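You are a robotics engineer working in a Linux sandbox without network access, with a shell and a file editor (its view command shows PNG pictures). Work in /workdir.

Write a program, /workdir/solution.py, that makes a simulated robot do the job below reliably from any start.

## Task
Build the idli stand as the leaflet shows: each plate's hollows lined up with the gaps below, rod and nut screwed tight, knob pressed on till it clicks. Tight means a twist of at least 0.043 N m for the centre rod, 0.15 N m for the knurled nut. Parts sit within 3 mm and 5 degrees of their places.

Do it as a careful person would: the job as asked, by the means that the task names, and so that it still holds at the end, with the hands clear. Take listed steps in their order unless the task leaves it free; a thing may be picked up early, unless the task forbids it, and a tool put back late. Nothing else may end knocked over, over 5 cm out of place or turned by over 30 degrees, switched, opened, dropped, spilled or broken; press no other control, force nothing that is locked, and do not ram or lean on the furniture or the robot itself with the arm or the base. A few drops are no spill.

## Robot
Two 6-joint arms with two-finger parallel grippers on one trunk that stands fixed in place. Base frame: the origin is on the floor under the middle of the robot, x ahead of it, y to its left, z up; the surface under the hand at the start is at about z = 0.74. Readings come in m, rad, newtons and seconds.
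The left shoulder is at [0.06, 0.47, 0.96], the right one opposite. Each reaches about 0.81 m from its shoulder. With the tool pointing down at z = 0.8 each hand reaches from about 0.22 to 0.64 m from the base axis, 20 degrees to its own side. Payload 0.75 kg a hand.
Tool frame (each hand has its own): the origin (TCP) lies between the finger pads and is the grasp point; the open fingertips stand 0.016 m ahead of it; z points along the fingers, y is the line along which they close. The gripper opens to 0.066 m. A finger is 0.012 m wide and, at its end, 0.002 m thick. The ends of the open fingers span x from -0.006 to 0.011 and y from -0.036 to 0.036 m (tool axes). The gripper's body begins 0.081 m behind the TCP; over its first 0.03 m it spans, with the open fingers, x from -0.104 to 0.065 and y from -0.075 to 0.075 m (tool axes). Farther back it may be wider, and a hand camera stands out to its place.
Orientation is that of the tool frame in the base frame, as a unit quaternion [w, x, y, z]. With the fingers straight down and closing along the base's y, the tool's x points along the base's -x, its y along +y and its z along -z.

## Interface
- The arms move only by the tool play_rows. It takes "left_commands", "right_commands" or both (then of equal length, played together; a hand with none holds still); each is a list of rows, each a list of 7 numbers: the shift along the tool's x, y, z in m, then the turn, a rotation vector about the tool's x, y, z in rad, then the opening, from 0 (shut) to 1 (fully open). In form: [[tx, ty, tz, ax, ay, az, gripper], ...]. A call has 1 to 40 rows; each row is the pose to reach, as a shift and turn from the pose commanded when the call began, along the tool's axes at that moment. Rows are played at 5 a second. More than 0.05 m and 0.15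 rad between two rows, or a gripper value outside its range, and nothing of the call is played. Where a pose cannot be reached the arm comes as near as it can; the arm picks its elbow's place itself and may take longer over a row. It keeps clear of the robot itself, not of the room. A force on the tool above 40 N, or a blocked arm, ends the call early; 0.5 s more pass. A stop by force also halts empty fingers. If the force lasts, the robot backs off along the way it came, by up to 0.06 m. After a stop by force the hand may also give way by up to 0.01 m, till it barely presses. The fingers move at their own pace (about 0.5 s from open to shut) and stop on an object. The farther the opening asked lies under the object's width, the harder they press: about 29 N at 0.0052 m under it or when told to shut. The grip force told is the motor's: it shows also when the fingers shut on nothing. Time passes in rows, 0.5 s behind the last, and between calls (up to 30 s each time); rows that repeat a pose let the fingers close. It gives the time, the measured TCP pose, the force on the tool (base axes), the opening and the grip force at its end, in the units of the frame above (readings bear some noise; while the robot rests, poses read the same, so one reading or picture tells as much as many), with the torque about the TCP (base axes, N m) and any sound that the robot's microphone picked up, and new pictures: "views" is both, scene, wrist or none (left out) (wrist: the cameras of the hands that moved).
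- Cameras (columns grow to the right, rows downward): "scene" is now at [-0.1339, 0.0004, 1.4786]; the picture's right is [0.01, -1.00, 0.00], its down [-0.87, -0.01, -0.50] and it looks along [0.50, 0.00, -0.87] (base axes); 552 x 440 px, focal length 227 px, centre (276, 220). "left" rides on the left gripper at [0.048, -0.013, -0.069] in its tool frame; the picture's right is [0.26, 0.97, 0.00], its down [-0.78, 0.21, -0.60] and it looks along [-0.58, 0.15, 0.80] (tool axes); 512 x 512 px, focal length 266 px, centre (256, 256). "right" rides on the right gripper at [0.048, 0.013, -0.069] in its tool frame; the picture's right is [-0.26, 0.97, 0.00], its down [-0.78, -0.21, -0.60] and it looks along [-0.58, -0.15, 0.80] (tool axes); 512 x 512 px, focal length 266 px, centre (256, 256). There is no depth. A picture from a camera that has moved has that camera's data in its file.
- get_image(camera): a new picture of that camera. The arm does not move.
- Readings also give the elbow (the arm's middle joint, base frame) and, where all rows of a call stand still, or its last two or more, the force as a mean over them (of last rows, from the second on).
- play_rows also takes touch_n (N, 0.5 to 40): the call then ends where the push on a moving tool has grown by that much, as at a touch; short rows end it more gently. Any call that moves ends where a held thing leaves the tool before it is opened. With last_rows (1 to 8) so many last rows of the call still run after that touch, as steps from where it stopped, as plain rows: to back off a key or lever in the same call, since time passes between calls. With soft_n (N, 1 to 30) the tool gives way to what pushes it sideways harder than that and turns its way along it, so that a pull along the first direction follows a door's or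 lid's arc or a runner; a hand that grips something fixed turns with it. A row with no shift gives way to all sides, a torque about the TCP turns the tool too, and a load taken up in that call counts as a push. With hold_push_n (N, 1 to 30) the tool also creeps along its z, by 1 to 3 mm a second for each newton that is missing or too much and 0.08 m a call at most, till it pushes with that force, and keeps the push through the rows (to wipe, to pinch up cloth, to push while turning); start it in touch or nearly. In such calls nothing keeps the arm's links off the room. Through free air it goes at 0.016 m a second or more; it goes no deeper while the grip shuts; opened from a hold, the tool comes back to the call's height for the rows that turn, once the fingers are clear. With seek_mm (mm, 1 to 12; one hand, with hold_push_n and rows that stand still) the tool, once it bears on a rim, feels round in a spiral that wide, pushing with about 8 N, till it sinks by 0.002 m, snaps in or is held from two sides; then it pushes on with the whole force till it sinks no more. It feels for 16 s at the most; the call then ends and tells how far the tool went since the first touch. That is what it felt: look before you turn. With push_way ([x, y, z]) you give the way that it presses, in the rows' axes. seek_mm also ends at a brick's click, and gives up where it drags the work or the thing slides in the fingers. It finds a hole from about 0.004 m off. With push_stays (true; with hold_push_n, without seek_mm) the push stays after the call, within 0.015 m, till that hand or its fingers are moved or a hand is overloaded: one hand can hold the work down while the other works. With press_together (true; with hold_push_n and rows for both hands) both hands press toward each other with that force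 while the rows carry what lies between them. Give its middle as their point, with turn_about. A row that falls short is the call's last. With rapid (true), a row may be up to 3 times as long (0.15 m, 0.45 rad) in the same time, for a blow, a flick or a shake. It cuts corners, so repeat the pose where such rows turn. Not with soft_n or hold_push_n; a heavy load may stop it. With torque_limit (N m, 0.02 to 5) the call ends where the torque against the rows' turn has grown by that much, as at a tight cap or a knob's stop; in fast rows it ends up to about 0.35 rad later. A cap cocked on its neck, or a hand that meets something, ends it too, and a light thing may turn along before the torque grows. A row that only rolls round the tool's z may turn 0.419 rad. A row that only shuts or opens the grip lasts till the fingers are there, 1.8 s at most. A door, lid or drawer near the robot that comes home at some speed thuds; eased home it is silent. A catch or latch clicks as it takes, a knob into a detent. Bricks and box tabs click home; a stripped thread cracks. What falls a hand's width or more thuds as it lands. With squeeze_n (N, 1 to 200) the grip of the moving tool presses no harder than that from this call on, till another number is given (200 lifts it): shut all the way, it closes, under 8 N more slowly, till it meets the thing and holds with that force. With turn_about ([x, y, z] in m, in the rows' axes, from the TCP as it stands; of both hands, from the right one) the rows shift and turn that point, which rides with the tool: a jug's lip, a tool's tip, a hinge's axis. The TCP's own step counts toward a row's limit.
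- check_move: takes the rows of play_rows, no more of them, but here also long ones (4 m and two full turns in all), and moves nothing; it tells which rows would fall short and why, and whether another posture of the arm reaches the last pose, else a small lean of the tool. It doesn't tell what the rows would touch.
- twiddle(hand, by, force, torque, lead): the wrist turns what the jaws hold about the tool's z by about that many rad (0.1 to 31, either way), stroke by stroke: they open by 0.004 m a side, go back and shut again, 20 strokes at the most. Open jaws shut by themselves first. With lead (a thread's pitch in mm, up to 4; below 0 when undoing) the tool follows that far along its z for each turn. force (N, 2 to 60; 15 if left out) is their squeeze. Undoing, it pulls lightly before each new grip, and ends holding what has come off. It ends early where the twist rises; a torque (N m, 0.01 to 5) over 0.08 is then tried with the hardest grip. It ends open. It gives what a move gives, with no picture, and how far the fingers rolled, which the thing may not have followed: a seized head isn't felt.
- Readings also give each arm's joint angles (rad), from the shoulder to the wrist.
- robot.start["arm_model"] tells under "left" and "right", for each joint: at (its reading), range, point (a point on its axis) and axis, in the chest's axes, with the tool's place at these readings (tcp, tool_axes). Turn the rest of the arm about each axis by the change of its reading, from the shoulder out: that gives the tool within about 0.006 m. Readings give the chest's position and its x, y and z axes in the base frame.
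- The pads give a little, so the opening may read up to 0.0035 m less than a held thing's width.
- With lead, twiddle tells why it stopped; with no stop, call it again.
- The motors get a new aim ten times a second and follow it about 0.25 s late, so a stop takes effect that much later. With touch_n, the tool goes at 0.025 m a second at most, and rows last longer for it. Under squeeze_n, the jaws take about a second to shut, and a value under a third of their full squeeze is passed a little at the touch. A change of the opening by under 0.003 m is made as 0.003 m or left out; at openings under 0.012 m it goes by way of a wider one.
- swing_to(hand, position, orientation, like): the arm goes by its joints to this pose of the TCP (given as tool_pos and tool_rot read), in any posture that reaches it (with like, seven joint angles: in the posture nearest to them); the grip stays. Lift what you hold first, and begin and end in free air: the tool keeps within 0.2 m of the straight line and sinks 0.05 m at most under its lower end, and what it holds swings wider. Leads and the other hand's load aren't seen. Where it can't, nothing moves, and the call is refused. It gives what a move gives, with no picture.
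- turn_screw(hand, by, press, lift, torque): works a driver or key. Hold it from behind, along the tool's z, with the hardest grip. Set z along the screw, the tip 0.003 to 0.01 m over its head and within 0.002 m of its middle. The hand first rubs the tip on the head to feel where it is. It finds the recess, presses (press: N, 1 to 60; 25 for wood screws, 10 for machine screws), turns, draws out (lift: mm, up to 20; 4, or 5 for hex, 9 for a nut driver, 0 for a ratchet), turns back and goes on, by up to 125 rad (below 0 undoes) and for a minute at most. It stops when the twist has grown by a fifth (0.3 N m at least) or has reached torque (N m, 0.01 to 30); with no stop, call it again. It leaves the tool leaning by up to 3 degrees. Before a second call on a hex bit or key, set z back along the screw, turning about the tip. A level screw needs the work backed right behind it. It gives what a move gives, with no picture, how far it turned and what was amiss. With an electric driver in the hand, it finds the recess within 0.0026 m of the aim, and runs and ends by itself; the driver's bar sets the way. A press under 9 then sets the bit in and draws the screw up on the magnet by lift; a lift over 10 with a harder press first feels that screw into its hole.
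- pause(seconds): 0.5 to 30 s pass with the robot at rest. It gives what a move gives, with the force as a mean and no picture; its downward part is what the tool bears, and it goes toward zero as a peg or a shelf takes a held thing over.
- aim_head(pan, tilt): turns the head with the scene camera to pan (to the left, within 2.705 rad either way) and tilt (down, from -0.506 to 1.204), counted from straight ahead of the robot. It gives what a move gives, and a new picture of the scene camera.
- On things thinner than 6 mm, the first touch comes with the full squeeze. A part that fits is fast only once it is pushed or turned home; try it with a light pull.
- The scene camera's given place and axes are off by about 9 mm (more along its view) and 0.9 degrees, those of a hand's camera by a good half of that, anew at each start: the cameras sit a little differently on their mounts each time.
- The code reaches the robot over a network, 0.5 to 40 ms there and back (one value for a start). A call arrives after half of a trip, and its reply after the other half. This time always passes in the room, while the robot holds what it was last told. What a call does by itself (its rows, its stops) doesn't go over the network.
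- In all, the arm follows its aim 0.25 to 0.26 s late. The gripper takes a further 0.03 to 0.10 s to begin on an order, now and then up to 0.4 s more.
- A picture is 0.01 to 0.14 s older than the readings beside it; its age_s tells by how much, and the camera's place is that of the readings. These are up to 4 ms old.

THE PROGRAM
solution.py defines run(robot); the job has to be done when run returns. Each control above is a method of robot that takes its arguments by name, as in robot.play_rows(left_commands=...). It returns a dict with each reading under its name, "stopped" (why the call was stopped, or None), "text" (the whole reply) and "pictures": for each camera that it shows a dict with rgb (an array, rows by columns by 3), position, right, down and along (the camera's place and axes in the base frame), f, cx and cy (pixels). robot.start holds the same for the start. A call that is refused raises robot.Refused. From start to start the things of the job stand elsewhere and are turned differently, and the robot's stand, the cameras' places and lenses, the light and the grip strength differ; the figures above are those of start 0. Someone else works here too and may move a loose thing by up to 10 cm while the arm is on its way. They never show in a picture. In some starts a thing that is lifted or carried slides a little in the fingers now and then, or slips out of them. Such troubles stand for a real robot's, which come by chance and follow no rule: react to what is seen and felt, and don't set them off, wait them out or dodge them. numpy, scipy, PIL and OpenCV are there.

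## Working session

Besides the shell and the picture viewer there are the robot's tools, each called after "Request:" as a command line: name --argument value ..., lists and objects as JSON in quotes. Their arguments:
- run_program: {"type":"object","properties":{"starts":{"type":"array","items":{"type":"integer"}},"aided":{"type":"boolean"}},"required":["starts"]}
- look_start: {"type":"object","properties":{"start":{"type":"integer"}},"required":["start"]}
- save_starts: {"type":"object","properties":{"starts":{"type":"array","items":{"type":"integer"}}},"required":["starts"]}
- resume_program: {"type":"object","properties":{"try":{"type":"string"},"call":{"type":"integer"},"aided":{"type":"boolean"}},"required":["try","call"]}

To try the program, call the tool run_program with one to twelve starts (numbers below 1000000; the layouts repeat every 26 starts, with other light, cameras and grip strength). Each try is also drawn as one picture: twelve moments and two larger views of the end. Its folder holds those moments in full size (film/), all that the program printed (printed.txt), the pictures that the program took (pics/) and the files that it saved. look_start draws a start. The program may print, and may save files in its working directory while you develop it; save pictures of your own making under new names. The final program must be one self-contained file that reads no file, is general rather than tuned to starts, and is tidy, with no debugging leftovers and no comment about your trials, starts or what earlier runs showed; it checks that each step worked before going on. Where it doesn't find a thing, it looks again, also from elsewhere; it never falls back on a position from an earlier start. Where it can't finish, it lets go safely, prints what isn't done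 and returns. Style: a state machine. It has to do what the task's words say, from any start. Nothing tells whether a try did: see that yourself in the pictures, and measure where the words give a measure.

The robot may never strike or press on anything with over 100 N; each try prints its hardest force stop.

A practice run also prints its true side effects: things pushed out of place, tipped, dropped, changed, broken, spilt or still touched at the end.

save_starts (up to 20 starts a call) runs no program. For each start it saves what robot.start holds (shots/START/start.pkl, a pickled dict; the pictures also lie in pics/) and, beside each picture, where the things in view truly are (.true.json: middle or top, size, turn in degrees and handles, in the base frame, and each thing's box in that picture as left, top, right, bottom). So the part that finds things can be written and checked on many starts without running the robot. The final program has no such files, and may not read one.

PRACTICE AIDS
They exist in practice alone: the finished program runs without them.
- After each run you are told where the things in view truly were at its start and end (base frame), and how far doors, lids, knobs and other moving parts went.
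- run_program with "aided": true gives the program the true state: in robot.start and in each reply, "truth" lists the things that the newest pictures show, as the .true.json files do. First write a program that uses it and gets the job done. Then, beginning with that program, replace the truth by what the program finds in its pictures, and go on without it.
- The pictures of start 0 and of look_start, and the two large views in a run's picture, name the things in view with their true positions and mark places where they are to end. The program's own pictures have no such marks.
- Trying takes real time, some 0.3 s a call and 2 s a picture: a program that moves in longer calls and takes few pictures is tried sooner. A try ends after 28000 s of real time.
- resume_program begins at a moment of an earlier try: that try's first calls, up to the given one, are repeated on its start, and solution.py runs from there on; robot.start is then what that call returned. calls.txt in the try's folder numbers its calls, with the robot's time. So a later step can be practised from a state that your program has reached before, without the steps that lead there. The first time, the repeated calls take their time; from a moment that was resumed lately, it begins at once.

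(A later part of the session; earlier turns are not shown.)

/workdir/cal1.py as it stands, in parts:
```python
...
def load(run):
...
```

```bash
cd /workdir && cat src/*.py
```

```text
"""Builds the idli stand of the leaflet with two soft-jointed arms."""
import cv2
import numpy as np
from scipy import ndimage
from scipy.optimize import least_squares
from scipy.spatial.transform import Rotation

MM = 1e-3
DEG = np.pi / 180
UP = np.array([0.0, 0.0, 1.0])
SIDES = ("left", "right")


# ---------------------------------------------------------------- geometry

def unit(v):
    return v / (np.linalg.norm(v, axis=-1, keepdims=True) + 1e-12)


def wrap(angle, period=2 * np.pi):
    return (angle + period / 2) % period - period / 2


def rot_y(a):
    c, s = np.cos(a), np.sin(a)
    return np.array([[c, 0, s], [0, 1, 0], [-s, 0, c]])


def rot_z(a):
    c, s = np.cos(a), np.sin(a)
    return np.array([[c, -s, 0], [s, c, 0], [0, 0, 1]])


def rot_of(vector):
    return cv2.Rodrigues(np.asarray(vector, float))[0]


def vector_of(rot):
    return Rotation.from_matrix(rot).as_rotvec()


def angle_between(a, b):
    return float(np.arccos(np.clip(unit(a) @ unit(b), -1, 1)))


def turn_onto(a, b):
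    """The smallest rotation that takes direction a to direction b."""
    return rot_of(unit(np.cross(a, b)) * angle_between(a, b))


def heading(angle):
    return np.array([np.cos(angle), np.sin(angle), 0.0])


def bearing(v):
    return float(np.arctan2(v[1], v[0]))


def flat(v):
    """Length of the level part of v."""
    return np.hypot(v[..., 0], v[..., 1])


def at_height(p, z):
    return np.array([p[0], p[1], z])


def tool_rot(yaw, tilt=0.0, roll=0.0):
    """Fingers down, then tipped by tilt so that they point toward yaw."""
    return rot_z(yaw) @ rot_y(np.pi - tilt) @ rot_z(roll)


# -------------------------------------------------------------- kinematics

SHOULDER = {"left": np.array([0.06, 0.47, 0.96]), "right": np.array([0.06, -0.47, 0.96])}
JOINT_SIGN = {"left": np.array([-1.0, 1, 1, -1, 1, -1]), "right": np.ones(6)}
UPPER_ARM = np.array([0.05955, 0.0, 0.3])
FOREARM, HAND = 0.3, 0.1997
JOINT_MIN = np.array([-2.9, -1.7, 0.45, -2.6, 0.22, -2.9])   # clear of stops and singularities
JOINT_MAX = np.array([2.9, 1.16, 2.9, 2.6, 2.1, 2.9])


def chain(side, q):
    """Tool position and rotation, and a point and the axis of every joint."""
    a = q * JOINT_SIGN[side]
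    base = rot_z(a[0])
    upper = base @ rot_y(a[1])
    fore = upper @ rot_y(a[2])
    rolled = fore @ rot_z(a[3])
    rot = rolled @ rot_y(a[4]) @ rot_z(a[5])
    shoulder = SHOULDER[side]
    elbow = shoulder + upper @ UPPER_ARM
    wrist = elbow + fore[:, 2] * FOREARM
    points = np.array([shoulder, shoulder, elbow, wrist, wrist, wrist])
    axes = np.array([UP, base[:, 1], base[:, 1], fore[:, 2], rolled[:, 1], rot[:, 2]])
    return wrist + rot[:, 2] * HAND, rot, points, axes * JOINT_SIGN[side][:, None]


def forward(side, q):
    return chain(side, q)[:2]


def jacobian(side, q, point=np.zeros(3)):
    """Motion of a point of the tool, and the tool's turn, per joint."""
    pos, rot, points, axes = chain(side, q)
    return np.vstack([np.cross(axes, pos + rot @ point - points).T, axes.T])


def inverse(side, pos, rot):
    """Joint angles with the elbow up and the wrist bent down; None if out of reach."""
    wrist = pos - rot[:, 2] * HAND - SHOULDER[side]
    upper, crank = np.linalg.norm(UPPER_ARM), np.arctan2(UPPER_ARM[0], UPPER_ARM[2])
    cosine = (wrist @ wrist - upper ** 2 - FOREARM ** 2) / (2 * upper * FOREARM)
    if abs(cosine) > 1:
        return None
    bend = np.arccos(cosine)
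    lean = np.arctan2(flat(wrist), wrist[2]) - np.arctan2(FOREARM * np.sin(bend), upper + FOREARM * cosine)
    m = (rot_z(bearing(wrist)) @ rot_y(lean + bend)).T @ rot
    q = [bearing(wrist), lean - crank, bend + crank, np.arctan2(m[1, 2], m[0, 2]),
         np.arccos(np.clip(m[2, 2], -1, 1)), np.arctan2(m[2, 1], -m[2, 0])]
    return np.array(q) * JOINT_SIGN[side]


def shoulder_load(side, q):
    """Torque of the arm's own weight about the shoulder, N m."""
    pos, _, points, _ = chain(side, q)
    out = heading(q[0] * JOINT_SIGN[side][0])
    return float((np.array([points[2], points[4], pos]) - points[0]) @ out @ [8.1, 8.1, 3.3])


def joint_slack(side, q):
    """How far each joint sags under its command, and half the band that friction leaves it."""
    load = shoulder_load(side, q)
    sag = np.array([0, 1.0 + 2.4 * load, 9.0, 0, 1.5, 0]) * 1e-3
    band = np.array([2.2, 4.5 + 1.25 * abs(load), 7.0, 2.5, 3.2, 2.5]) * 1e-3
    return sag, band


# -------------------------------------------------------------------- arms

FULL_OPENING = 0.066


class Trouble(Exception):
    """A step did not go as planned."""


class Arm:
    """One arm, moved in true poses: it makes up for joint offsets, sag and friction."""

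    def __init__(self, robot, side):
        self.robot, self.side = robot, side
        self.offsets = np.zeros(6)           # true joint angles less the readings
        self.mount_error = np.zeros(6)       # the camera's shift and turn, tool frame
        self.opening = FULL_OPENING
        self.trim = np.zeros(6)              # learnt part of the command
        self.way = np.zeros(6)               # the edge of its friction band that each joint is on
        self.sounds = []
        self.note(robot.start)
        self.aim = self.q.copy()
        self.command = forward(side, self.q)

    def note(self, reply):
        """Take in the readings of a reply."""
        side = self.side
        self.reply = reply
        q = np.delete(np.array(reply[side + "_joint angles"]), 2)
        pos, rot = forward(side, q)
        w, x, y, z = reply[side + "_tool_rot"]
        turn = vector_of(Rotation.from_quat([x, y, z, w]).as_matrix() @ rot.T)
        weight = np.r_[[1 / 0.1e-3] * 3, [1 / 0.8e-3] * 3, [1 / 0.8e-3] * 6]
        rows = np.vstack([jacobian(side, q), np.eye(6)]) * weight[:, None]
        miss = np.r_[reply[side + "_tool_pos"] - pos, turn, np.zeros(6)] * weight
        self.q = q + np.linalg.lstsq(rows, miss, rcond=None)[0]
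        self.pos, self.rot = self.pose_at(self.q)
        self.gap = reply[side + "_finger_gap"]
        self.force = np.array(reply.get(side + "_mean force", reply[side + "_wrist_force"]))
        self.torque = np.array(reply[side + "_ft_torque"])
        return reply

    def pose_at(self, q):
        return forward(self.side, q + self.offsets)

    def joints_for(self, pos, rot):
        """The readings at which the tool truly has this pose; None if out of reach."""
        q = inverse(self.side, pos, rot)
        if q is None:
            return None
        q = q - self.offsets
        return q if np.all(q > JOINT_MIN) and np.all(q < JOINT_MAX) else None

    def point(self, local):
        """Where a point that rides with the tool is now."""
        return self.pos + self.rot @ local

    def sync(self):
        """Make the command a known one again, where the arm stands."""
        sag, _ = joint_slack(self.side, self.q)
        q = self.q - sag
        pos, rot = forward(self.side, q)
        x, y, z, w = Rotation.from_matrix(rot).as_quat()
        self.note(self.robot.swing_to(hand=self.side, position=pos.tolist(), orientation=[w, x, y, z],
                                      like=np.insert(q, 2, 0).tolist()))
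        self.command, self.aim = (pos, rot), self.q.copy()
        self.way[:], self.trim[:] = 0, 0

    def send(self, poses, **options):
        """Play commanded poses as rows."""
        for first in range(0, len(poses), 40):
            part = poses[first:first + 40]
            pos, rot = self.command
            rows = [[*(rot.T @ (p - pos)).tolist(), *vector_of(rot.T @ r).tolist(),
                     float(np.clip(self.opening / FULL_OPENING, 0, 1))] for p, r in part]
            reply = self.note(self.robot.play_rows(**{self.side + "_commands": rows}, **options))
            self.command = part[-1]
            if reply["stopped"]:
                break
        return reply

    def command_for(self, q):
        sag, band = joint_slack(self.side, q)
        return forward(self.side, q - sag + band * self.way + self.trim)

    def follow(self, path, hold=1, **options):
        """Go through these joint readings, one a row."""
        poses = []
        for q in path:
            self.way = np.clip(self.way + (q - self.aim) / 1e-3, -1, 1)
            self.aim = q
            poses.append(self.command_for(q))
        reply = self.send(poses + poses[-1:] * hold, **options)
        if reply["stopped"]:
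            print("STOP", reply["stopped"])
        return reply

    def joint_path(self, start, goal, step=0.028):
        """Rows of a move that is straight in the joints."""
        poses = [forward(self.side, start + (goal - start) * t) for t in np.linspace(0, 1, 9)]
        shift = max(np.linalg.norm(a[0] - b[0]) for a, b in zip(poses, poses[1:]))
        turn = max(np.linalg.norm(vector_of(a[1].T @ b[1])) for a, b in zip(poses, poses[1:]))
        count = int(8 * max(shift / step, turn / (3.4 * step), np.abs(goal - start).max() / (40 * step))) + 1
        return [start + (goal - start) * (k + 1) / count for k in range(count)]

    def line_path(self, start, pos, rot, step=0.02):
        """Rows of a straight move of the tool; None if it leaves the reach."""
        p0, r0 = self.pose_at(start)
        turn = vector_of(r0.T @ rot)
        count = int(max(np.linalg.norm(pos - p0) / step, np.linalg.norm(turn) / (4 * step))) + 1
        path = [start]
        for t in np.arange(1, count + 1) / count:
            q = self.joints_for(p0 + (pos - p0) * t, r0 @ rot_of(turn * t))
                return None
            path.append(q)
        return path[1:]

    def line(self, pos, rot=None, step=0.02, hold=1):
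        path = self.line_path(self.aim, pos, self.pose_at(self.aim)[1] if rot is None else rot, step)
        if path is None:
            raise Trouble("a straight move is out of reach")
        return self.follow(path, hold)

    def settle(self, goal, local=np.zeros(3), within=(0.5 * MM, 0.5 * MM, 0.7 * MM), tries=6):
        """Bring a point of the tool onto goal by small steps, sparing reversals of the heavy joints."""
        within = np.asarray(within)
        rot = self.pose_at(self.aim)[1]
        for _ in range(tries):
            miss = goal - self.point(local)
            if np.all(np.abs(miss) < within):
                break
            jac = jacobian(self.side, self.q + self.offsets, local)
            weight = np.r_[2 / within, [1 / (0.7 * DEG)] * 3]
            wanted = np.r_[miss, vector_of(rot @ self.rot.T)] * weight
            ease = np.full(6, 10e-3)
            _, band = joint_slack(self.side, self.q)
            for _ in range(3):
                step = np.linalg.lstsq(np.vstack([jac * weight[:, None], np.diag(1 / ease)]),
                                       np.r_[wanted, np.zeros(6)], rcond=None)[0]
                ease = np.where(step * self.way < 0, np.minimum(ease, 2e-5 / band), ease)
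            way = np.where(np.abs(step) > 0.6e-3, np.sign(step), self.way)
            self.trim += np.where(way == np.sign(self.way), step, 0.0) * (np.abs(step) > 0.3e-3)
            turned = way != np.sign(self.way)
            self.trim += np.where(turned, step - 0.2 * band * (way - self.way), 0.0)
            self.way = way
            self.send([self.command_for(self.aim)] * 2)
        return goal - self.point(local)

    def rest(self, rows=2):
        return self.send([self.command] * rows)

    def grip(self, opening, rows=3, **options):
        self.opening = opening
        return self.send([self.command] * rows, **options)
```

```bash
cd /workdir && cat dev/base0.py && cat cal1.py cal2.py && cat exp/ctl.py
```

```text
import numpy as np, cv2, pickle, time
from scipy.spatial.transform import Rotation as Rot
np.set_printoptions(precision=4,suppress=True,linewidth=160)
def q2R(q): return Rot.from_quat([q[1],q[2],q[3],q[0]]).as_matrix()
def R2q(R):
    q=Rot.from_matrix(R).as_quat(); return [float(q[3]),float(q[0]),float(q[1]),float(q[2])]
def Rz(a): return Rot.from_rotvec([0,0,a]).as_matrix()
def Ry(a): return Rot.from_rotvec([0,a,0]).as_matrix()
def Rx(a): return Rot.from_rotvec([a,0,0]).as_matrix()
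DOWN=np.diag([-1.,1,-1])
def toolR(yaw,tilt=0,roll=0): return Rz(yaw)@Ry(-tilt)@DOWN@Rz(roll)
SH={'left':np.array([.06,.47,.96]),'right':np.array([.06,-.47,.96])}
def azim(h,p): return np.arctan2(p[1]-SH[h][1],p[0]-SH[h][0])
LOG=[]
def log(tag,r):
    LOG.append((tag,r)); return r
def dump():
    pickle.dump(LOG,open('log.pkl','wb'))
SIGN={'left':np.array([-1,1,1,-1,1,-1.]),'right':np.ones(6)}
UP=np.array([0.05955,0,0.3]); FORE=0.3; HAND=0.1997
QLO=np.array([-3.054,-1.815,0.035,-3.054,-1.833,-3.054]); QHI=np.array([3.054,1.2217,3.107,3.054,2.199,3.054])
def joints(r,h): return np.delete(np.array(r[h+'_joint angles']),2)
def chain(h,q):
    q=q*SIGN[h]; P=[];A=[]
    p=SH[h].copy(); R=Rz(q[0]); P.append(p);A.append(np.array([0,0,1.]))
    P.append(p);A.append(R[:,1]); R=R@Ry(q[1]); p=p+R@UP
    P.append(p);A.append(R[:,1]); R=R@Ry(q[2]); p=p+R[:,2]*FORE
    P.append(p);A.append(R[:,2]); R=R@Rz(q[3])
    P.append(p);A.append(R[:,1]); R=R@Ry(q[4])
    P.append(p);A.append(R[:,2]); R=R@Rz(q[5]); p=p+R[:,2]*HAND
    return p,R,np.array(P),np.array(A)*SIGN[h][:,None]
def fk(h,q): return chain(h,q)[:2]
def jac(h,q):
    p,R,P,A=chain(h,q); return np.vstack([np.cross(A,p-P).T,A.T])
def ik(h,p,R,near=None):
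    w=np.array(p)-R[:,2]*HAND-SH[h]; a=np.arctan2(w[1],w[0]); r=np.hypot(w[0],w[1]); d=np.linalg.norm(w)
    L=np.linalg.norm(UP); c=(d*d-L*L-FORE**2)/(2*L*FORE)
    if abs(c)>1: return None
    e=np.arccos(c); s=np.arctan2(r,w[2])-np.arctan2(FORE*np.sin(e),L+FORE*np.cos(e)); o=np.arctan2(UP[0],UP[2])
    q2=s-o; q3=e+o
    M=(Rz(a)@Ry(q2+q3)).T@R
    b=np.arccos(np.clip(M[2,2],-1,1)); f=np.arctan2(M[1,2],M[0,2]); g=np.arctan2(M[2,1],-M[2,0])
    wrap=lambda x:(x+np.pi)%(2*np.pi)-np.pi
    S=[np.array([a,q2,q3,f,b,g])*SIGN[h],np.array([a,q2,q3,wrap(f+np.pi),-b,wrap(g+np.pi)])*SIGN[h]]
    S=[q for q in S if (q>=QLO).all() and (q<=QHI).all()]
    if not S: return None
    if near is None: return min(S,key=lambda q:abs(q[3]))
    return min(S,key=lambda q:np.abs(q-near).sum())
def rv(R): return Rot.from_matrix(R).as_rotvec()
def ex(v): return Rot.from_rotvec(v).as_matrix()
def qfine(r,h):
    q=joints(r,h); q0=q.copy(); pm=np.array(r[h+'_tool_pos']); Rm=q2R(r[h+'_tool_rot'])
    p,R=fk(h,q); J=jac(h,q)
    A=np.vstack([np.eye(6)/0.0006,J[:3]/0.00007,J[3:]/0.0008]); b=np.r_[np.zeros(6),(pm-p)/0.00007,rv(Rm@R.T)/0.0008]
    return q+np.linalg.lstsq(A,b,rcond=None)[0]
class Arm:
    def __init__(s,robot,h): s.r=robot; s.h=h; s.p=np.array(robot.start[h+'_tool_pos']); s.R=q2R(robot.start[h+'_tool_rot']); s.g=1.; s.last=robot.start
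    def note(s,tag,r):
        s.last=r; LOG.append(dict(tag=tag,h=s.h,p=s.p.copy(),R=s.R.copy(),g=s.g,r=r)); return r
    def swing(s,p,R,like=None):
        kw={}
        if like is None: like=ik(s.h,p,R)
        if like is not None: kw['like']=[float(x) for x in np.insert(like,2,0)]
        try: r=s.r.swing_to(hand=s.h,position=[float(x) for x in p],orientation=R2q(R),**kw)
        except s.r.Refused as e: print('refused',p,e); return None
        s.p=np.array(p,float); s.R=R; return s.note('swing',r)
    def go(s,p=None,R=None,g=None,n=None,hold=0,tag='go',**kw):
        p=s.p if p is None else np.array(p,float); R=s.R if R is None else R; s.g=s.g if g is None else g
        d=s.R.T@(p-s.p); w=rv(s.R.T@R)
        n=n or max(1,int(np.ceil(max(np.linalg.norm(d)/0.03,np.linalg.norm(w)/0.14))))
        rows=[[*map(float,d*k/n),*map(float,w*k/n),float(s.g)] for k in list(range(1,n+1))+[n]*hold]
        r=s.r.play_rows(**{s.h+'_commands':rows},**kw); s.p=p; s.R=R
        if r['stopped']: print('stopped:',r['stopped'])
        return s.note(tag,r)
    def pic(s,cam=None):
        r=s.r.get_image(camera=cam or s.h); r={**s.last,**r}; LOG.append(dict(tag='pic',h=s.h,p=s.p.copy(),R=s.R.copy(),g=s.g,r=r)); return r
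def goq(s,q,g=None,hold=0,speed=1.0,**kw):
    q0=getattr(s,'q',None)
    if q0 is None or np.linalg.norm(fk(s.h,q0)[0]-s.p)>1e-6: q0=ik(s.h,s.p,s.R,joints(s.last,s.h))
    s.g=s.g if g is None else g
    n=1
    while True:
        P=[fk(s.h,q0+(q-q0)*k/n) for k in range(n+1)]
        if all(np.linalg.norm(a[0]-b[0])<0.04*speed and np.linalg.norm(rv(a[1].T@b[1]))<0.14*speed for a,b in zip(P,P[1:])) and np.abs(q-q0).max()/n<0.2: break
        n+=1
    P=P[1:]+[P[-1]]*hold
    while P:
        C,P=P[:40],P[40:]
        rows=[[*map(float,s.R.T@(p-s.p)),*map(float,rv(s.R.T@R)),float(s.g)] for p,R in C]
        r=s.r.play_rows(**{s.h+'_commands':rows},**kw); s.p,s.R=C[-1]
        if r['stopped']: print('stopped:',r['stopped'])
    s.q=q
    return s.note('goq',r)
Arm.goq=goq
def proj(pic,X,C=None,Rc=None):
    C=pic['position'] if C is None else C
    Rc=np.array([pic['right'],pic['down'],pic['along']]) if Rc is None else Rc
    Y=(np.asarray(X)-C)@Rc.T
    return np.stack([pic['cx']+pic['f']*Y[...,0]/Y[...,2],pic['cy']+pic['f']*Y[...,1]/Y[...,2]],-1)
from scipy.optimize import least_squares
from scipy import ndimage as ndi
def camR(pic):
    M=np.array([pic['right'],pic['down'],pic['along']]); u,_,v=np.linalg.svd(M); return u@v
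def samp(im,uv):
    uv=np.asarray(uv,np.float32); sh=uv.shape[:-1]; u=uv.reshape(1,-1,2)
    out=np.concatenate([cv2.remap(im,u[:,i:i+30000,0].copy(),u[:,i:i+30000,1].copy(),cv2.INTER_LINEAR,borderMode=cv2.BORDER_REPLICATE) for i in range(0,u.shape[1],30000)],1)
    return out.reshape(sh+im.shape[2:])
def felt_edges(rgb):
    im=cv2.GaussianBlur(rgb.astype(np.float32),(0,0),0.8)
    s=(im[...,1]-im[...,0])/(im[...,1]+im[...,0]+10)
    m=(s>0.02).astype(np.uint8); m=cv2.morphologyEx(m,cv2.MORPH_OPEN,np.ones((3,3),np.uint8))
    cs,_=cv2.findContours(m,cv2.RETR_EXTERNAL,cv2.CHAIN_APPROX_NONE)
    cs=[c[:,0] for c in cs if len(c)>60]
    if not cs: return np.zeros((0,2)),np.zeros((0,2))
    P=np.concatenate(cs).astype(np.float32)[::3]
    sb=cv2.GaussianBlur(s,(0,0),1.5); g=np.stack([cv2.Sobel(sb,cv2.CV_32F,1,0),cv2.Sobel(sb,cv2.CV_32F,0,1)],-1)
    n=-samp(g,P); n/=np.linalg.norm(n,axis=1,keepdims=True)+1e-9
    t=np.arange(-4,4.01,.5); Q=P[:,None]+n[:,None]*t[None,:,None]
    d=samp(im[...,1]-im[...,0],Q); v=samp(s,Q); br=samp(im.sum(-1),Q)
    ok=(v[:,0]>0.06)&(v[:,-1]<-0.06)&(br.min(1)>70)&(P.min(1)>5)&(P.max(1)<506)
    mid=(d[:,:3].mean(1)+d[:,-3:].mean(1))/2
    k=np.argmax(d<mid[:,None],1).clip(1,len(t)-1); i=np.arange(len(P))
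    tt=t[k-1]+.5*(d[i,k-1]-mid)/(d[i,k-1]-d[i,k]+1e-9)
    return (P+n*tt[:,None])[ok]+0.5,n[ok]
def gravtau(h,q):
    p,R,P,A=chain(h,q)
    coms=[(1,(P[1]+P[2])/2+ (P[2]-P[1])*0.19,0.79),(2,P[2]+(P[4]-P[2])*0.35,0.32),(3,P[2]+(P[4]-P[2])*0.84,0.41),(4,P[4]+R[:,2]*0.047,0.115),(5,P[4]+R[:,2]*0.094-R[:,0]*0.034,0.42),(5,P[4]+R[:,2]*0.15,0.17)]
    t=np.zeros(6)
    for k,c,m in coms:
        for j in range(k+1): t[j]+=A[j]@np.cross(c-P[j],[0,0,-9.81*m])
    return t
exec(open('dev/base0.py').read())
import sys
def load(run):
    L=pickle.load(open(f'runs/{run}/log.pkl','rb')); out=[]; prevq={}; 
    for e in L:
        h=e['h']; r=e['r']
        if e['tag']!='pic':
            q=qfine(r,h); dq=q-prevq.get(h,q); prevq[h]=q; continue
        pic=r['pictures'][h]; U,N=felt_edges(pic['rgb'])
        p,R=fk(h,q); Rc=camR(pic)
        out.append(dict(h=h,q=q,dq=dq,pic=pic,U=U,N=N,tau=gravtau(h,q),truth=r.get('truth'),mc=R.T@(pic['position']-p),mR=R.T@Rc.T,qc=ik(h,e['p'],e['R'],q)))
    return out
def linres(C,Rc,U,board,W=0.426,D=0.166):
    d=np.c_[(U-256)/265.9,np.ones(len(U))]@Rc
    cx,cy,yaw=board; ex_=np.array([np.cos(yaw),np.sin(yaw),0]); ey=np.array([-np.sin(yaw),np.cos(yaw),0]); c=np.array([cx,cy,0.752])
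    res=[]
    for n,t,o,ln in ((ex_,ey,D,W),(-ex_,ey,D,W),(ey,ex_,W,D),(-ey,ex_,W,D)):
        N=np.cross(c+n*o-C,t); Nc=Rc@N
        res.append(d@N/np.hypot(Nc[0],Nc[1])*265.9)
    res=np.array(res); return res[np.abs(res).argmin(0),np.arange(len(U))]
if __name__=='__main__':
  for run in sys.argv[1:]:
    O=load(run)
    for h in SH:
        Oh=[o for o in O if o['h']==h]
        mc=np.mean([o['mc'] for o in Oh],0); mR=Rot.from_matrix([o['mR'] for o in Oh]).mean().as_matrix()
        print(h,mc,np.std([o['mc'] for o in Oh],0),mR.T)
        def pose(o,x):
            q=o['q']+x[:6]+x[12:18]*o['tau']+x[18:24]*np.tanh(o['tau']/0.02)+x[24:30]*np.sign(o['dq']); p,R=fk(h,q)
            return p+R@(mc+x[6:9]),(R@mR@ex(x[9:12])).T
        for name,sig in (('offs',[.05]*6+[.005]*3+[.01]*3+[1e-7]*18),('offs+comp',[.05]*6+[.005]*3+[.01]*3+[.05]*6+[1e-7]*12),('+gplay',[.05]*6+[.005]*3+[.01]*3+[.05]*6+[.02]*6+[1e-7]*6),('+dplay',[.05]*6+[.005]*3+[.01]*3+[.05]*6+[.02]*12)):
            sig=np.array(sig+[.004,.004])
            def f(y):
                x=y*sig
                return np.concatenate([linres(*pose(o,x),o['U'],(0.495,0,0),.426+x[30],.166+x[31]) for o in Oh]+[y*3])
            if name=='offs': y=np.zeros(32)
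            for fs in ((10,3,1) if name=='offs' else (1,)):
                s=least_squares(f,y,loss='cauchy',f_scale=fs,max_nfev=30); y=s.x
            x=y*sig; print(name,'med',np.median(np.abs(s.fun)).round(2),'dq',np.degrees(x[:6]).round(2),'cam',(x[6:9]*1000).round(1),np.degrees(x[9:12]).round(2),'comp',np.degrees(x[12:18]).round(2),'gp',np.degrees(x[18:24]).round(2),'dp',np.degrees(x[24:30]).round(2),x[30:])
            y=np.where(sig<1e-6,0,y)
        print([float(np.median(np.abs(linres(*pose(o,x),o['U'],(0.495,0,0),.426+x[30],.166+x[31]))).round(1)) for o in Oh])
from cal1 import *
for run in sys.argv[1:]:
    O=load(run)
    for h in SH:
        Oh=[o for o in O if o['h']==h]
        mc=np.mean([o['mc'] for o in Oh],0); mR=Rot.from_matrix([o['mR'] for o in Oh]).mean().as_matrix()
        def pose(o,x):
            q=o['q']+x[:6]+x[12:18]*o['tau']+x[18:24]*np.tanh(o['tau']/0.02)+x[24:30]*np.sign(o['dq']); p,R=fk(h,q)
            return p+R@(mc+x[6:9]),(R@mR@ex(x[9:12])).T
        def und(U,x):
            u=(U-256-x[34:36])/265.9/(1+x[32]); r2=(u*u).sum(1,keepdims=True); return u*(1+x[33]*r2)*265.9+256
        z=1e-7; b=[.05]*6+[.005]*3+[.01]*3
        for name,sig in (('offs',b+[z]*18+[.004]*2+[z]*7),('f',b+[z]*18+[.004]*2+[.05]+[z]*6),('fk',b+[z]*18+[.004]*2+[.05,.05]+[z]*5),('fkc',b+[z]*18+[.004]*2+[.05,.05,5,5]+[z]*3),('fkc+board',b+[z]*18+[.004]*2+[.05,.05,5,5]+[.003,.003,.01]),('+comp',b+[.01]*6+[z]*12+[.004]*2+[.05,.05,5,5]+[.003,.003,.01]),('+play',b+[.01]*6+[.02]*12+[.004]*2+[.05,.05,5,5]+[.003,.003,.01])):
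            sig=np.array(sig)
            R1=lambda o,x:linres(*pose(o,x),und(o['U'],x),np.array([0.495,0,0])+x[36:39],.426+x[30],.166+x[31])
            def f(y):
                x=y*sig
                return np.concatenate([R1(o,x) for o in Oh]+[y*2])
            if name=='offs': y=np.zeros(39)
            for fs in ((10,3,1) if name=='offs' else (1,)):
                s=least_squares(f,y,loss='cauchy',f_scale=fs,max_nfev=20); y=s.x
            x=y*sig; print(h,name,'med',np.median(np.abs(s.fun)).round(2),'dq',np.degrees(x[:6]).round(2),'cam',(x[6:9]*1000).round(1),np.degrees(x[9:12]).round(2),x[30:])
            y=np.where(sig<1e-6,0,y)
        print('comp',np.degrees(x[12:18]).round(2),'gp',np.degrees(x[18:24]).round(2),'dp',np.degrees(x[24:30]).round(2))
        print([float(np.median(np.abs(R1(o,x))).round(1)) for o in Oh]); print([o['pic']['age_s'] for o in Oh])
def run(robot):
    np.set_printoptions(precision=1,suppress=True,linewidth=160)
    A={h:Arm(robot,h) for h in SIDES}
    for a in A.values(): a.sync()
    a=A['left']; a.follow(a.joint_path(a.aim,a.joints_for(np.array([0.25,0.45,1.1]),tool_rot(0,0.3))))
    a=A['right']; rng=np.random.default_rng(0); n=0
    while n<10:
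        p=np.array([rng.uniform(.3,.68),-rng.uniform(0.0,.45),rng.uniform(.83,0.97)])
        R=tool_rot(bearing(p-SHOULDER['right'])+rng.uniform(-.7,.7),rng.uniform(0.5,0.9))
        q=a.joints_for(p+0.06*UP,R)
        if q is None or a.line_path(q,p,R) is None: continue
        n+=1; a.trim[:]=0
        a.follow(a.joint_path(a.aim,q)); out=[(a.pos-p-0.06*UP)*1000]
        a.line(p+0.02*UP); out.append((a.pos-p-0.02*UP)*1000)
        t=a.reply['clock']; a.settle(p+0.02*UP); out.append((a.pos-p-0.02*UP)*1000); k=(a.reply['clock']-t)/0.9
        a.line(p+0.01*UP,step=0.005); out.append((a.pos-p-0.01*UP)*1000)
        a.line(p,step=0.005); out.append((a.pos-p)*1000)
        a.rest(10); out.append((a.pos-p)*1000)
        print(*out,round(k),(vector_of(a.rot@R.T)/DEG))
        a.line(p+0.06*UP)
```

View /workdir/start0/pics/000_scene.png

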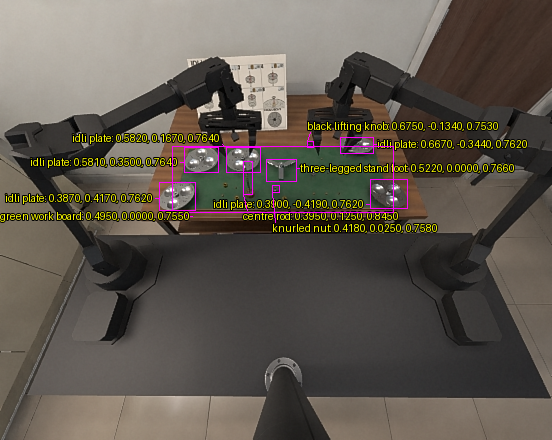

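```bash
cd /workdir && cat m.py alltruth.py mont.py; ls runs runs/009_start0 runs/009_start0/pics | head -80; cat shots/0/pics/000_scene.true.json | head -60; ls shots/0 shots/0/pics
```

```text
#!/usr/bin/env python3
# usage: m.py out scale cols file[:x0,y0,x1,y1][:r] ...
import sys,cv2,numpy as np
out,scale,cols=sys.argv[1],float(sys.argv[2]),int(sys.argv[3])
ims=[]
for a in sys.argv[4:]:
    p=a.split(':'); im=cv2.imread(p[0]); 
    for q in p[1:]:
        if q=='r': im=im[::-1,::-1]
        elif q=='g': im=(255*(im/255.)**0.6).astype(np.uint8)
        else:
            x0,y0,x1,y1=map(int,q.split(',')); im=im[y0:y1,x0:x1]
    im=cv2.resize(np.ascontiguousarray(im),None,fx=scale,fy=scale,interpolation=cv2.INTER_CUBIC if scale>1 else cv2.INTER_AREA)
    cv2.putText(im,p[0].split('/')[-1][:-4],(3,12),0,0.45,(0,255,255),1)
    ims.append(im)
H=max(i.shape[0] for i in ims);W=max(i.shape[1] for i in ims)
rows=(len(ims)+cols-1)//cols
M=np.zeros((rows*H,cols*W,3),np.uint8)
for k,i in enumerate(ims): M[k//cols*H:k//cols*H+i.shape[0],k%cols*W:k%cols*W+i.shape[1]]=i
cv2.imwrite('/workdir/view/'+out+'.png',M)
import json,glob,sys
def things(s):
    out={}
    for c in ('scene','left','right'):
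        for t in json.load(open(f'shots/{s}/pics/000_{c}.true.json'))['things']:
            out[(t['name'],tuple(t['centre']))]=t
    return list(out.values())
if __name__=='__main__':
  for s in range(26):
    T=things(s)
    print('==',s)
    from collections import defaultdict
    D=defaultdict(list)
    for t in T: D[t['name']].append(t)
    for n in sorted(D):
        print(' ',n[:14],D[n][0]['size'],' '.join('(%d,%d,%d y%d%s)'%(*[round(x*1000) for x in t['centre']],t['yaw'],' t%d'%t['tilt'] if t['tilt'] else '') for t in D[n]))
import pickle,cv2,numpy as np,sys
def load(s): return pickle.load(open(f'shots/{s}/start.pkl','rb'))
if __name__=='__main__':
    d=load(0)
    im=d['pictures']['left']['rgb']
    c=cv2.resize(im[330:512,60:320][::-1,::-1],None,fx=4,fy=4,interpolation=cv2.INTER_CUBIC)
    cv2.imwrite('view/a.png',c[...,::-1])
    ims=[]
    for s in range(6):
        im=load(s)['pictures']['scene']['rgb']
        ims.append(im)
    cv2.imwrite('view/b.png',np.vstack([np.hstack(ims[:3]),np.hstack(ims[3:])])[...,::-1])
runs:
002_start1
004_start0
005_start0
006_start0
006_start5
007_start0
007_start31
008_start0
009_start0
009_start5
010_start0

runs/009_start0:
calls.txt
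film
film.png
log.pkl
pics
printed.txt
solution.py

runs/009_start0/pics:
000_left.json
000_left.png
000_right.json
000_right.png
000_scene.json
000_scene.png
008_left.json
008_left.png
011_left.json
011_left.png
013_left.json
013_left.png
015_left.json
015_left.png
019_left.json
019_left.png
029_left.json
029_left.png
039_left.json
039_left.png
048_left.json
048_left.png
058_left.json
058_left.png
067_left.json
067_left.png
077_left.json
077_left.png
086_left.json
086_left.png
096_left.json
096_left.png
105_left.json
105_left.png
115_left.json
115_left.png
124_left.json
124_left.png
133_left.json
133_left.png
142_left.json
142_left.png
153_right.json
153_right.png
155_right.json
155_right.png
157_right.json
157_right.png
160_right.json
160_right.png
163_right.json
163_right.png
172_right.json
172_right.png
181_right.json
181_right.png
190_right.json
{"time_s": 0.0, "things": [{"name": "three-legged stand foot", "centre": [0.522, 0.0, 0.766], "size": [0.128, 0.111, 0.028], "yaw": -90.0, "tilt": 0, "foot_top_z": [0.752, 0.78], "box": [266, 159, 296, 181]}, {"name": "idli plate", "centre": [0.581, 0.35, 0.764], "size": [0.146, 0.146, 0.024], "yaw": -80.0, "tilt": 0, "foot_top_z": [0.752, 0.776], "box": [184, 147, 218, 172]}, {"name": "spacer sleeve", "centre": [0.439, 0.229, 0.759], "size": [0.016, 0.015, 0.015], "yaw": 120.0, "tilt": 0, "foot_top_z": [0.752, 0.767]}, {"name": "idli plate", "centre": [0.387, 0.417, 0.762], "size": [0.146, 0.146, 0.024], "yaw": -154.0, "tilt": 9, "foot_top_z": [0.735, 0.79], "box": [159, 182, 195, 210]}, {"name": "spacer sleeve", "centre": [0.371, 0.175, 0.759], "size": [0.016, 0.015, 0.015], "yaw": -36.0, "tilt": 0, "foot_top_z": [0.752, 0.767]}, {"name": "idli plate", "centre": [0.582, 0.167, 0.764], "size": [0.146, 0.146, 0.024], "yaw":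 -172.0, "tilt": 0, "foot_top_z": [0.752, 0.776], "box": [226, 147, 260, 172]}, {"name": "spacer sleeve", "centre": [0.343, -0.117, 0.759], "size": [0.016, 0.015, 0.015], "yaw": -90.0, "tilt": 0, "foot_top_z": [0.752, 0.767]}, {"name": "idli plate", "centre": [0.667, -0.344, 0.762], "size": [0.146, 0.146, 0.024], "yaw": -83.0, "tilt": 11, "foot_top_z": [0.736, 0.788], "box": [340, 137, 373, 153]}, {"name": "spacer sleeve", "centre": [0.315, 0.06, 0.747], "size": [0.016, 0.015, 0.015], "yaw": 15.0, "tilt": 0, "foot_top_z": [0.74, 0.755]}, {"name": "idli plate", "centre": [0.39, -0.419, 0.762], "size": [0.146, 0.146, 0.024], "yaw": -24.0, "tilt": 10, "foot_top_z": [0.732, 0.792], "box": [370, 179, 407, 208]}, {"name": "spacer sleeve", "centre": [0.367, -0.012, 0.759], "size": [0.016, 0.015, 0.015], "yaw": -143.0, "tilt": 0, "foot_top_z": [0.752, 0.767]}, {"name": "wide washer", "centre": [0.495, -0.135, 0.763], "size": [0.022, 0.021, 0.002], "yaw": -90.0, "tilt": 0, "foot_top_z": [0.762, 0.764]}, {"name": "centre rod", "centre": [0.395, 0.125, 0.845], "size": [0.019, 0.019, 0.185], "yaw": -90.0, "tilt": 0, "foot_top_z": [0.752, 0.938], "box": [243, 161, 252, 194]}, {"name": "knurled nut", "centre": [0.418, 0.025, 0.758], "size": [0.028, 0.028, 0.012], "yaw": -167.0, "tilt": 0, "foot_top_z": [0.752, 0.764], "box": [272, 185, 279, 192]}, {"name": "black lifting knob", "centre": [0.675, -0.134, 0.753], "size": [0.03, 0.03, 0.027], "yaw": -150.0, "tilt": 0, "foot_top_z": [0.74, 0.767], "box": [307, 141, 313, 147]}, {"name": "green work board", "centre": [0.495, 0.0, 0.755], "size": [0.86, 0.34, 0.03], "yaw": -90.0, "tilt": 0, "foot_top_z": [0.74, 0.77], "box": [172, 146, 393, 212]}]}shots/0:
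pics
start.pkl

shots/0/pics:
000_left.json
000_left.png
000_left.true.json
000_right.json
000_right.png
000_right.true.json
000_scene.json
000_scene.png
000_scene.true.json
```

```bash
cd /workdir && P=runs/009_start0/pics && ./m.py a 0.75 4 $P/008_left.png $P/015_left.png $P/019_left.png $P/029_left.png $P/048_left.png $P/067_left.png $P/086_left.png $P/105_left.png $P/124_left.png $P/142_left.png $P/163_right.png $P/190_right.png && tail -60 runs/009_start0/solution.py
```

```text
    Rc=np.array([pic['right'],pic['down'],pic['along']]) if Rc is None else Rc
    Y=(np.asarray(X)-C)@Rc.T
    return np.stack([pic['cx']+pic['f']*Y[...,0]/Y[...,2],pic['cy']+pic['f']*Y[...,1]/Y[...,2]],-1)
from scipy.optimize import least_squares
from scipy import ndimage as ndi
def camR(pic):
    M=np.array([pic['right'],pic['down'],pic['along']]); u,_,v=np.linalg.svd(M); return u@v
def samp(im,uv):
    uv=np.asarray(uv,np.float32); sh=uv.shape[:-1]; u=uv.reshape(1,-1,2)
    out=np.concatenate([cv2.remap(im,u[:,i:i+30000,0].copy(),u[:,i:i+30000,1].copy(),cv2.INTER_LINEAR,borderMode=cv2.BORDER_REPLICATE) for i in range(0,u.shape[1],30000)],1)
    return out.reshape(sh+im.shape[2:])
def felt_edges(rgb):
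    im=cv2.GaussianBlur(rgb.astype(np.float32),(0,0),0.8)
    s=(im[...,1]-im[...,0])/(im[...,1]+im[...,0]+10)
    m=(s>0.02).astype(np.uint8); m=cv2.morphologyEx(m,cv2.MORPH_OPEN,np.ones((3,3),np.uint8))
    cs,_=cv2.findContours(m,cv2.RETR_EXTERNAL,cv2.CHAIN_APPROX_NONE)
    cs=[c[:,0] for c in cs if len(c)>60]
    if not cs: return np.zeros((0,2)),np.zeros((0,2))
    P=np.concatenate(cs).astype(np.float32)[::3]
    sb=cv2.GaussianBlur(s,(0,0),1.5); g=np.stack([cv2.Sobel(sb,cv2.CV_32F,1,0),cv2.Sobel(sb,cv2.CV_32F,0,1)],-1)
    n=-samp(g,P); n/=np.linalg.norm(n,axis=1,keepdims=True)+1e-9
    t=np.arange(-4,4.01,.5); Q=P[:,None]+n[:,None]*t[None,:,None]
    d=samp(im[...,1]-im[...,0],Q); v=samp(s,Q); br=samp(im.sum(-1),Q)
    ok=(v[:,0]>0.06)&(v[:,-1]<-0.06)&(br.min(1)>70)&(P.min(1)>5)&(P.max(1)<506)
    mid=(d[:,:3].mean(1)+d[:,-3:].mean(1))/2
    k=np.argmax(d<mid[:,None],1).clip(1,len(t)-1); i=np.arange(len(P))
    tt=t[k-1]+.5*(d[i,k-1]-mid)/(d[i,k-1]-d[i,k]+1e-9)
    return (P+n*tt[:,None])[ok]+0.5,n[ok]
def gravtau(h,q):
    p,R,P,A=chain(h,q)
    coms=[(1,(P[1]+P[2])/2+ (P[2]-P[1])*0.19,0.79),(2,P[2]+(P[4]-P[2])*0.35,0.32),(3,P[2]+(P[4]-P[2])*0.84,0.41),(4,P[4]+R[:,2]*0.047,0.115),(5,P[4]+R[:,2]*0.094-R[:,0]*0.034,0.42),(5,P[4]+R[:,2]*0.15,0.17)]
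    t=np.zeros(6)
    for k,c,m in coms:
        for j in range(k+1): t[j]+=A[j]@np.cross(c-P[j],[0,0,-9.81*m])
    return t
def run(robot):
    A={h:Arm(robot,h) for h in SH}
    rng=np.random.default_rng(2)
    for h in A:
        a=A[h]; a.swing(a.p+[0,0,0.02],a.R,like=joints(robot.start,h))
    park={'left':([0.25,0.45,1.1],toolR(0,0.3)),'right':([0.25,-0.45,1.1],toolR(0,0.3))}
    for h in A: A[h].goq(ik(h,*park[h]))
    for h in A:
        a=A[h]; sg=1 if h=='left' else -1; n=0
        a.goq(ik(h,[0.55,sg*0.3,1.2],toolR(-sg*0.2,1.0)),hold=3)
        for g in (1,0.6,0.3,0.0): a.go(g=g,hold=3); a.pic(); LOG[-1]['tag']='finger'
        a.go(g=1,hold=3)
        while n<14:
            p=np.array([rng.uniform(.3,.62),sg*rng.uniform(0.0,.45),rng.uniform(.99,1.05) if h=='left' else rng.uniform(.86,1.0)])
            R=toolR(azim(h,p)+rng.uniform(-1,1),rng.uniform(-0.3,0.6),rng.uniform(-.6,.6)+(np.pi*0.8*rng.choice([-1,1]) if rng.random()<0.2 else 0))
            q=ik(h,p,R)
            if q is None or q[2]<0.5 or abs(q[4])<0.25 or abs(q[3])>1.5: continue
            look=R@np.array([-.58,0,.8]); g=p-look*(p[2]-.75)/look[2]
            if look[2]>-0.6 or not(.35<g[0]<.7 and abs(g[1])<.4): continue
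            a.goq(q,hold=4); a.pic(); n+=1
            s=rng.choice([-1,1],6)
            for d in (0.04,0.046,0.052,0.01,0.004,-0.002):
                a.goq(q+s*d,hold=1); LOG[-1]['tag']='step'
        a.goq(ik(h,*park[h]))
    dump()
```

View /workdir/view/a.png

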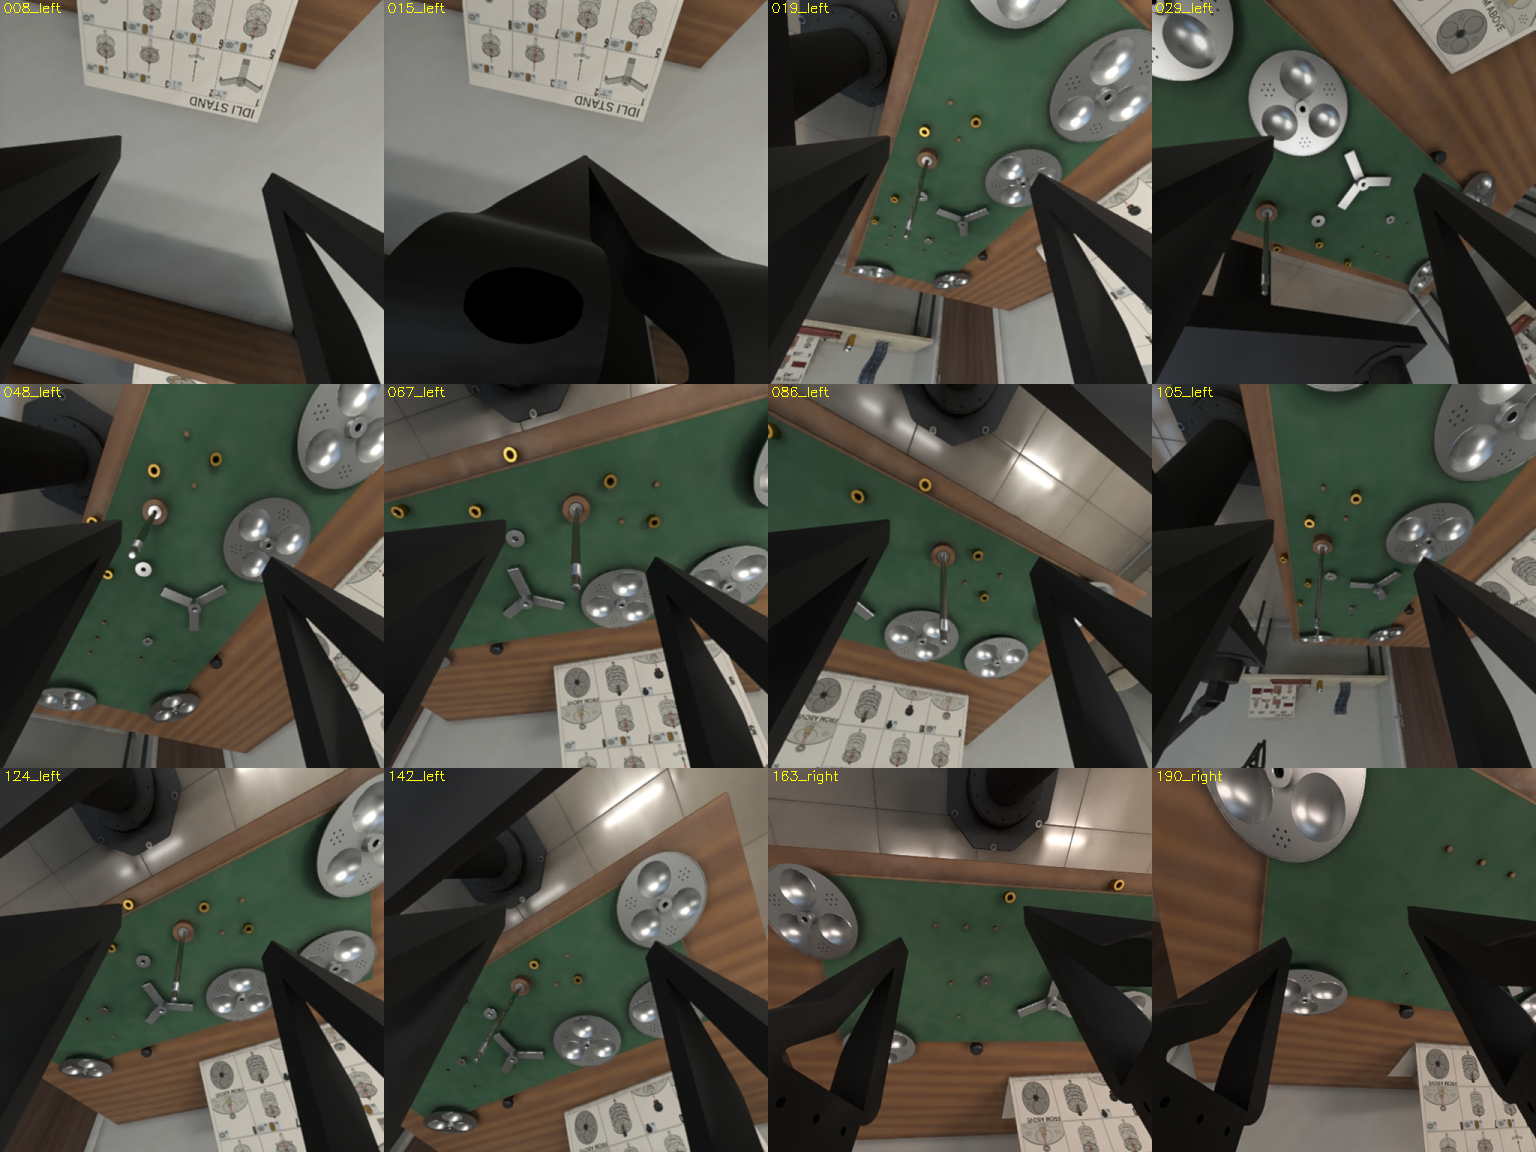

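```bash
cd /workdir && cat > t.py <<'E'
import pickle,numpy as np,cv2
ims=[]
for s in (0,5):
    L=pickle.load(open(f'runs/009_start{s}/log.pkl','rb'))
    for h in ('left','right'):
        P=[e['r']['pictures'][h]['rgb'] for e in L if e['tag']=='pic' and e['h']==h]
        M=np.mean(P,0); ims.append((255*(M/255)**0.6).astype(np.uint8))
cv2.imwrite('view/a.png',np.vstack([np.hstack(ims[:2]),np.hstack(ims[2:])])[...,::-1])
E
python3 t.py
```

```text
(no output)
```

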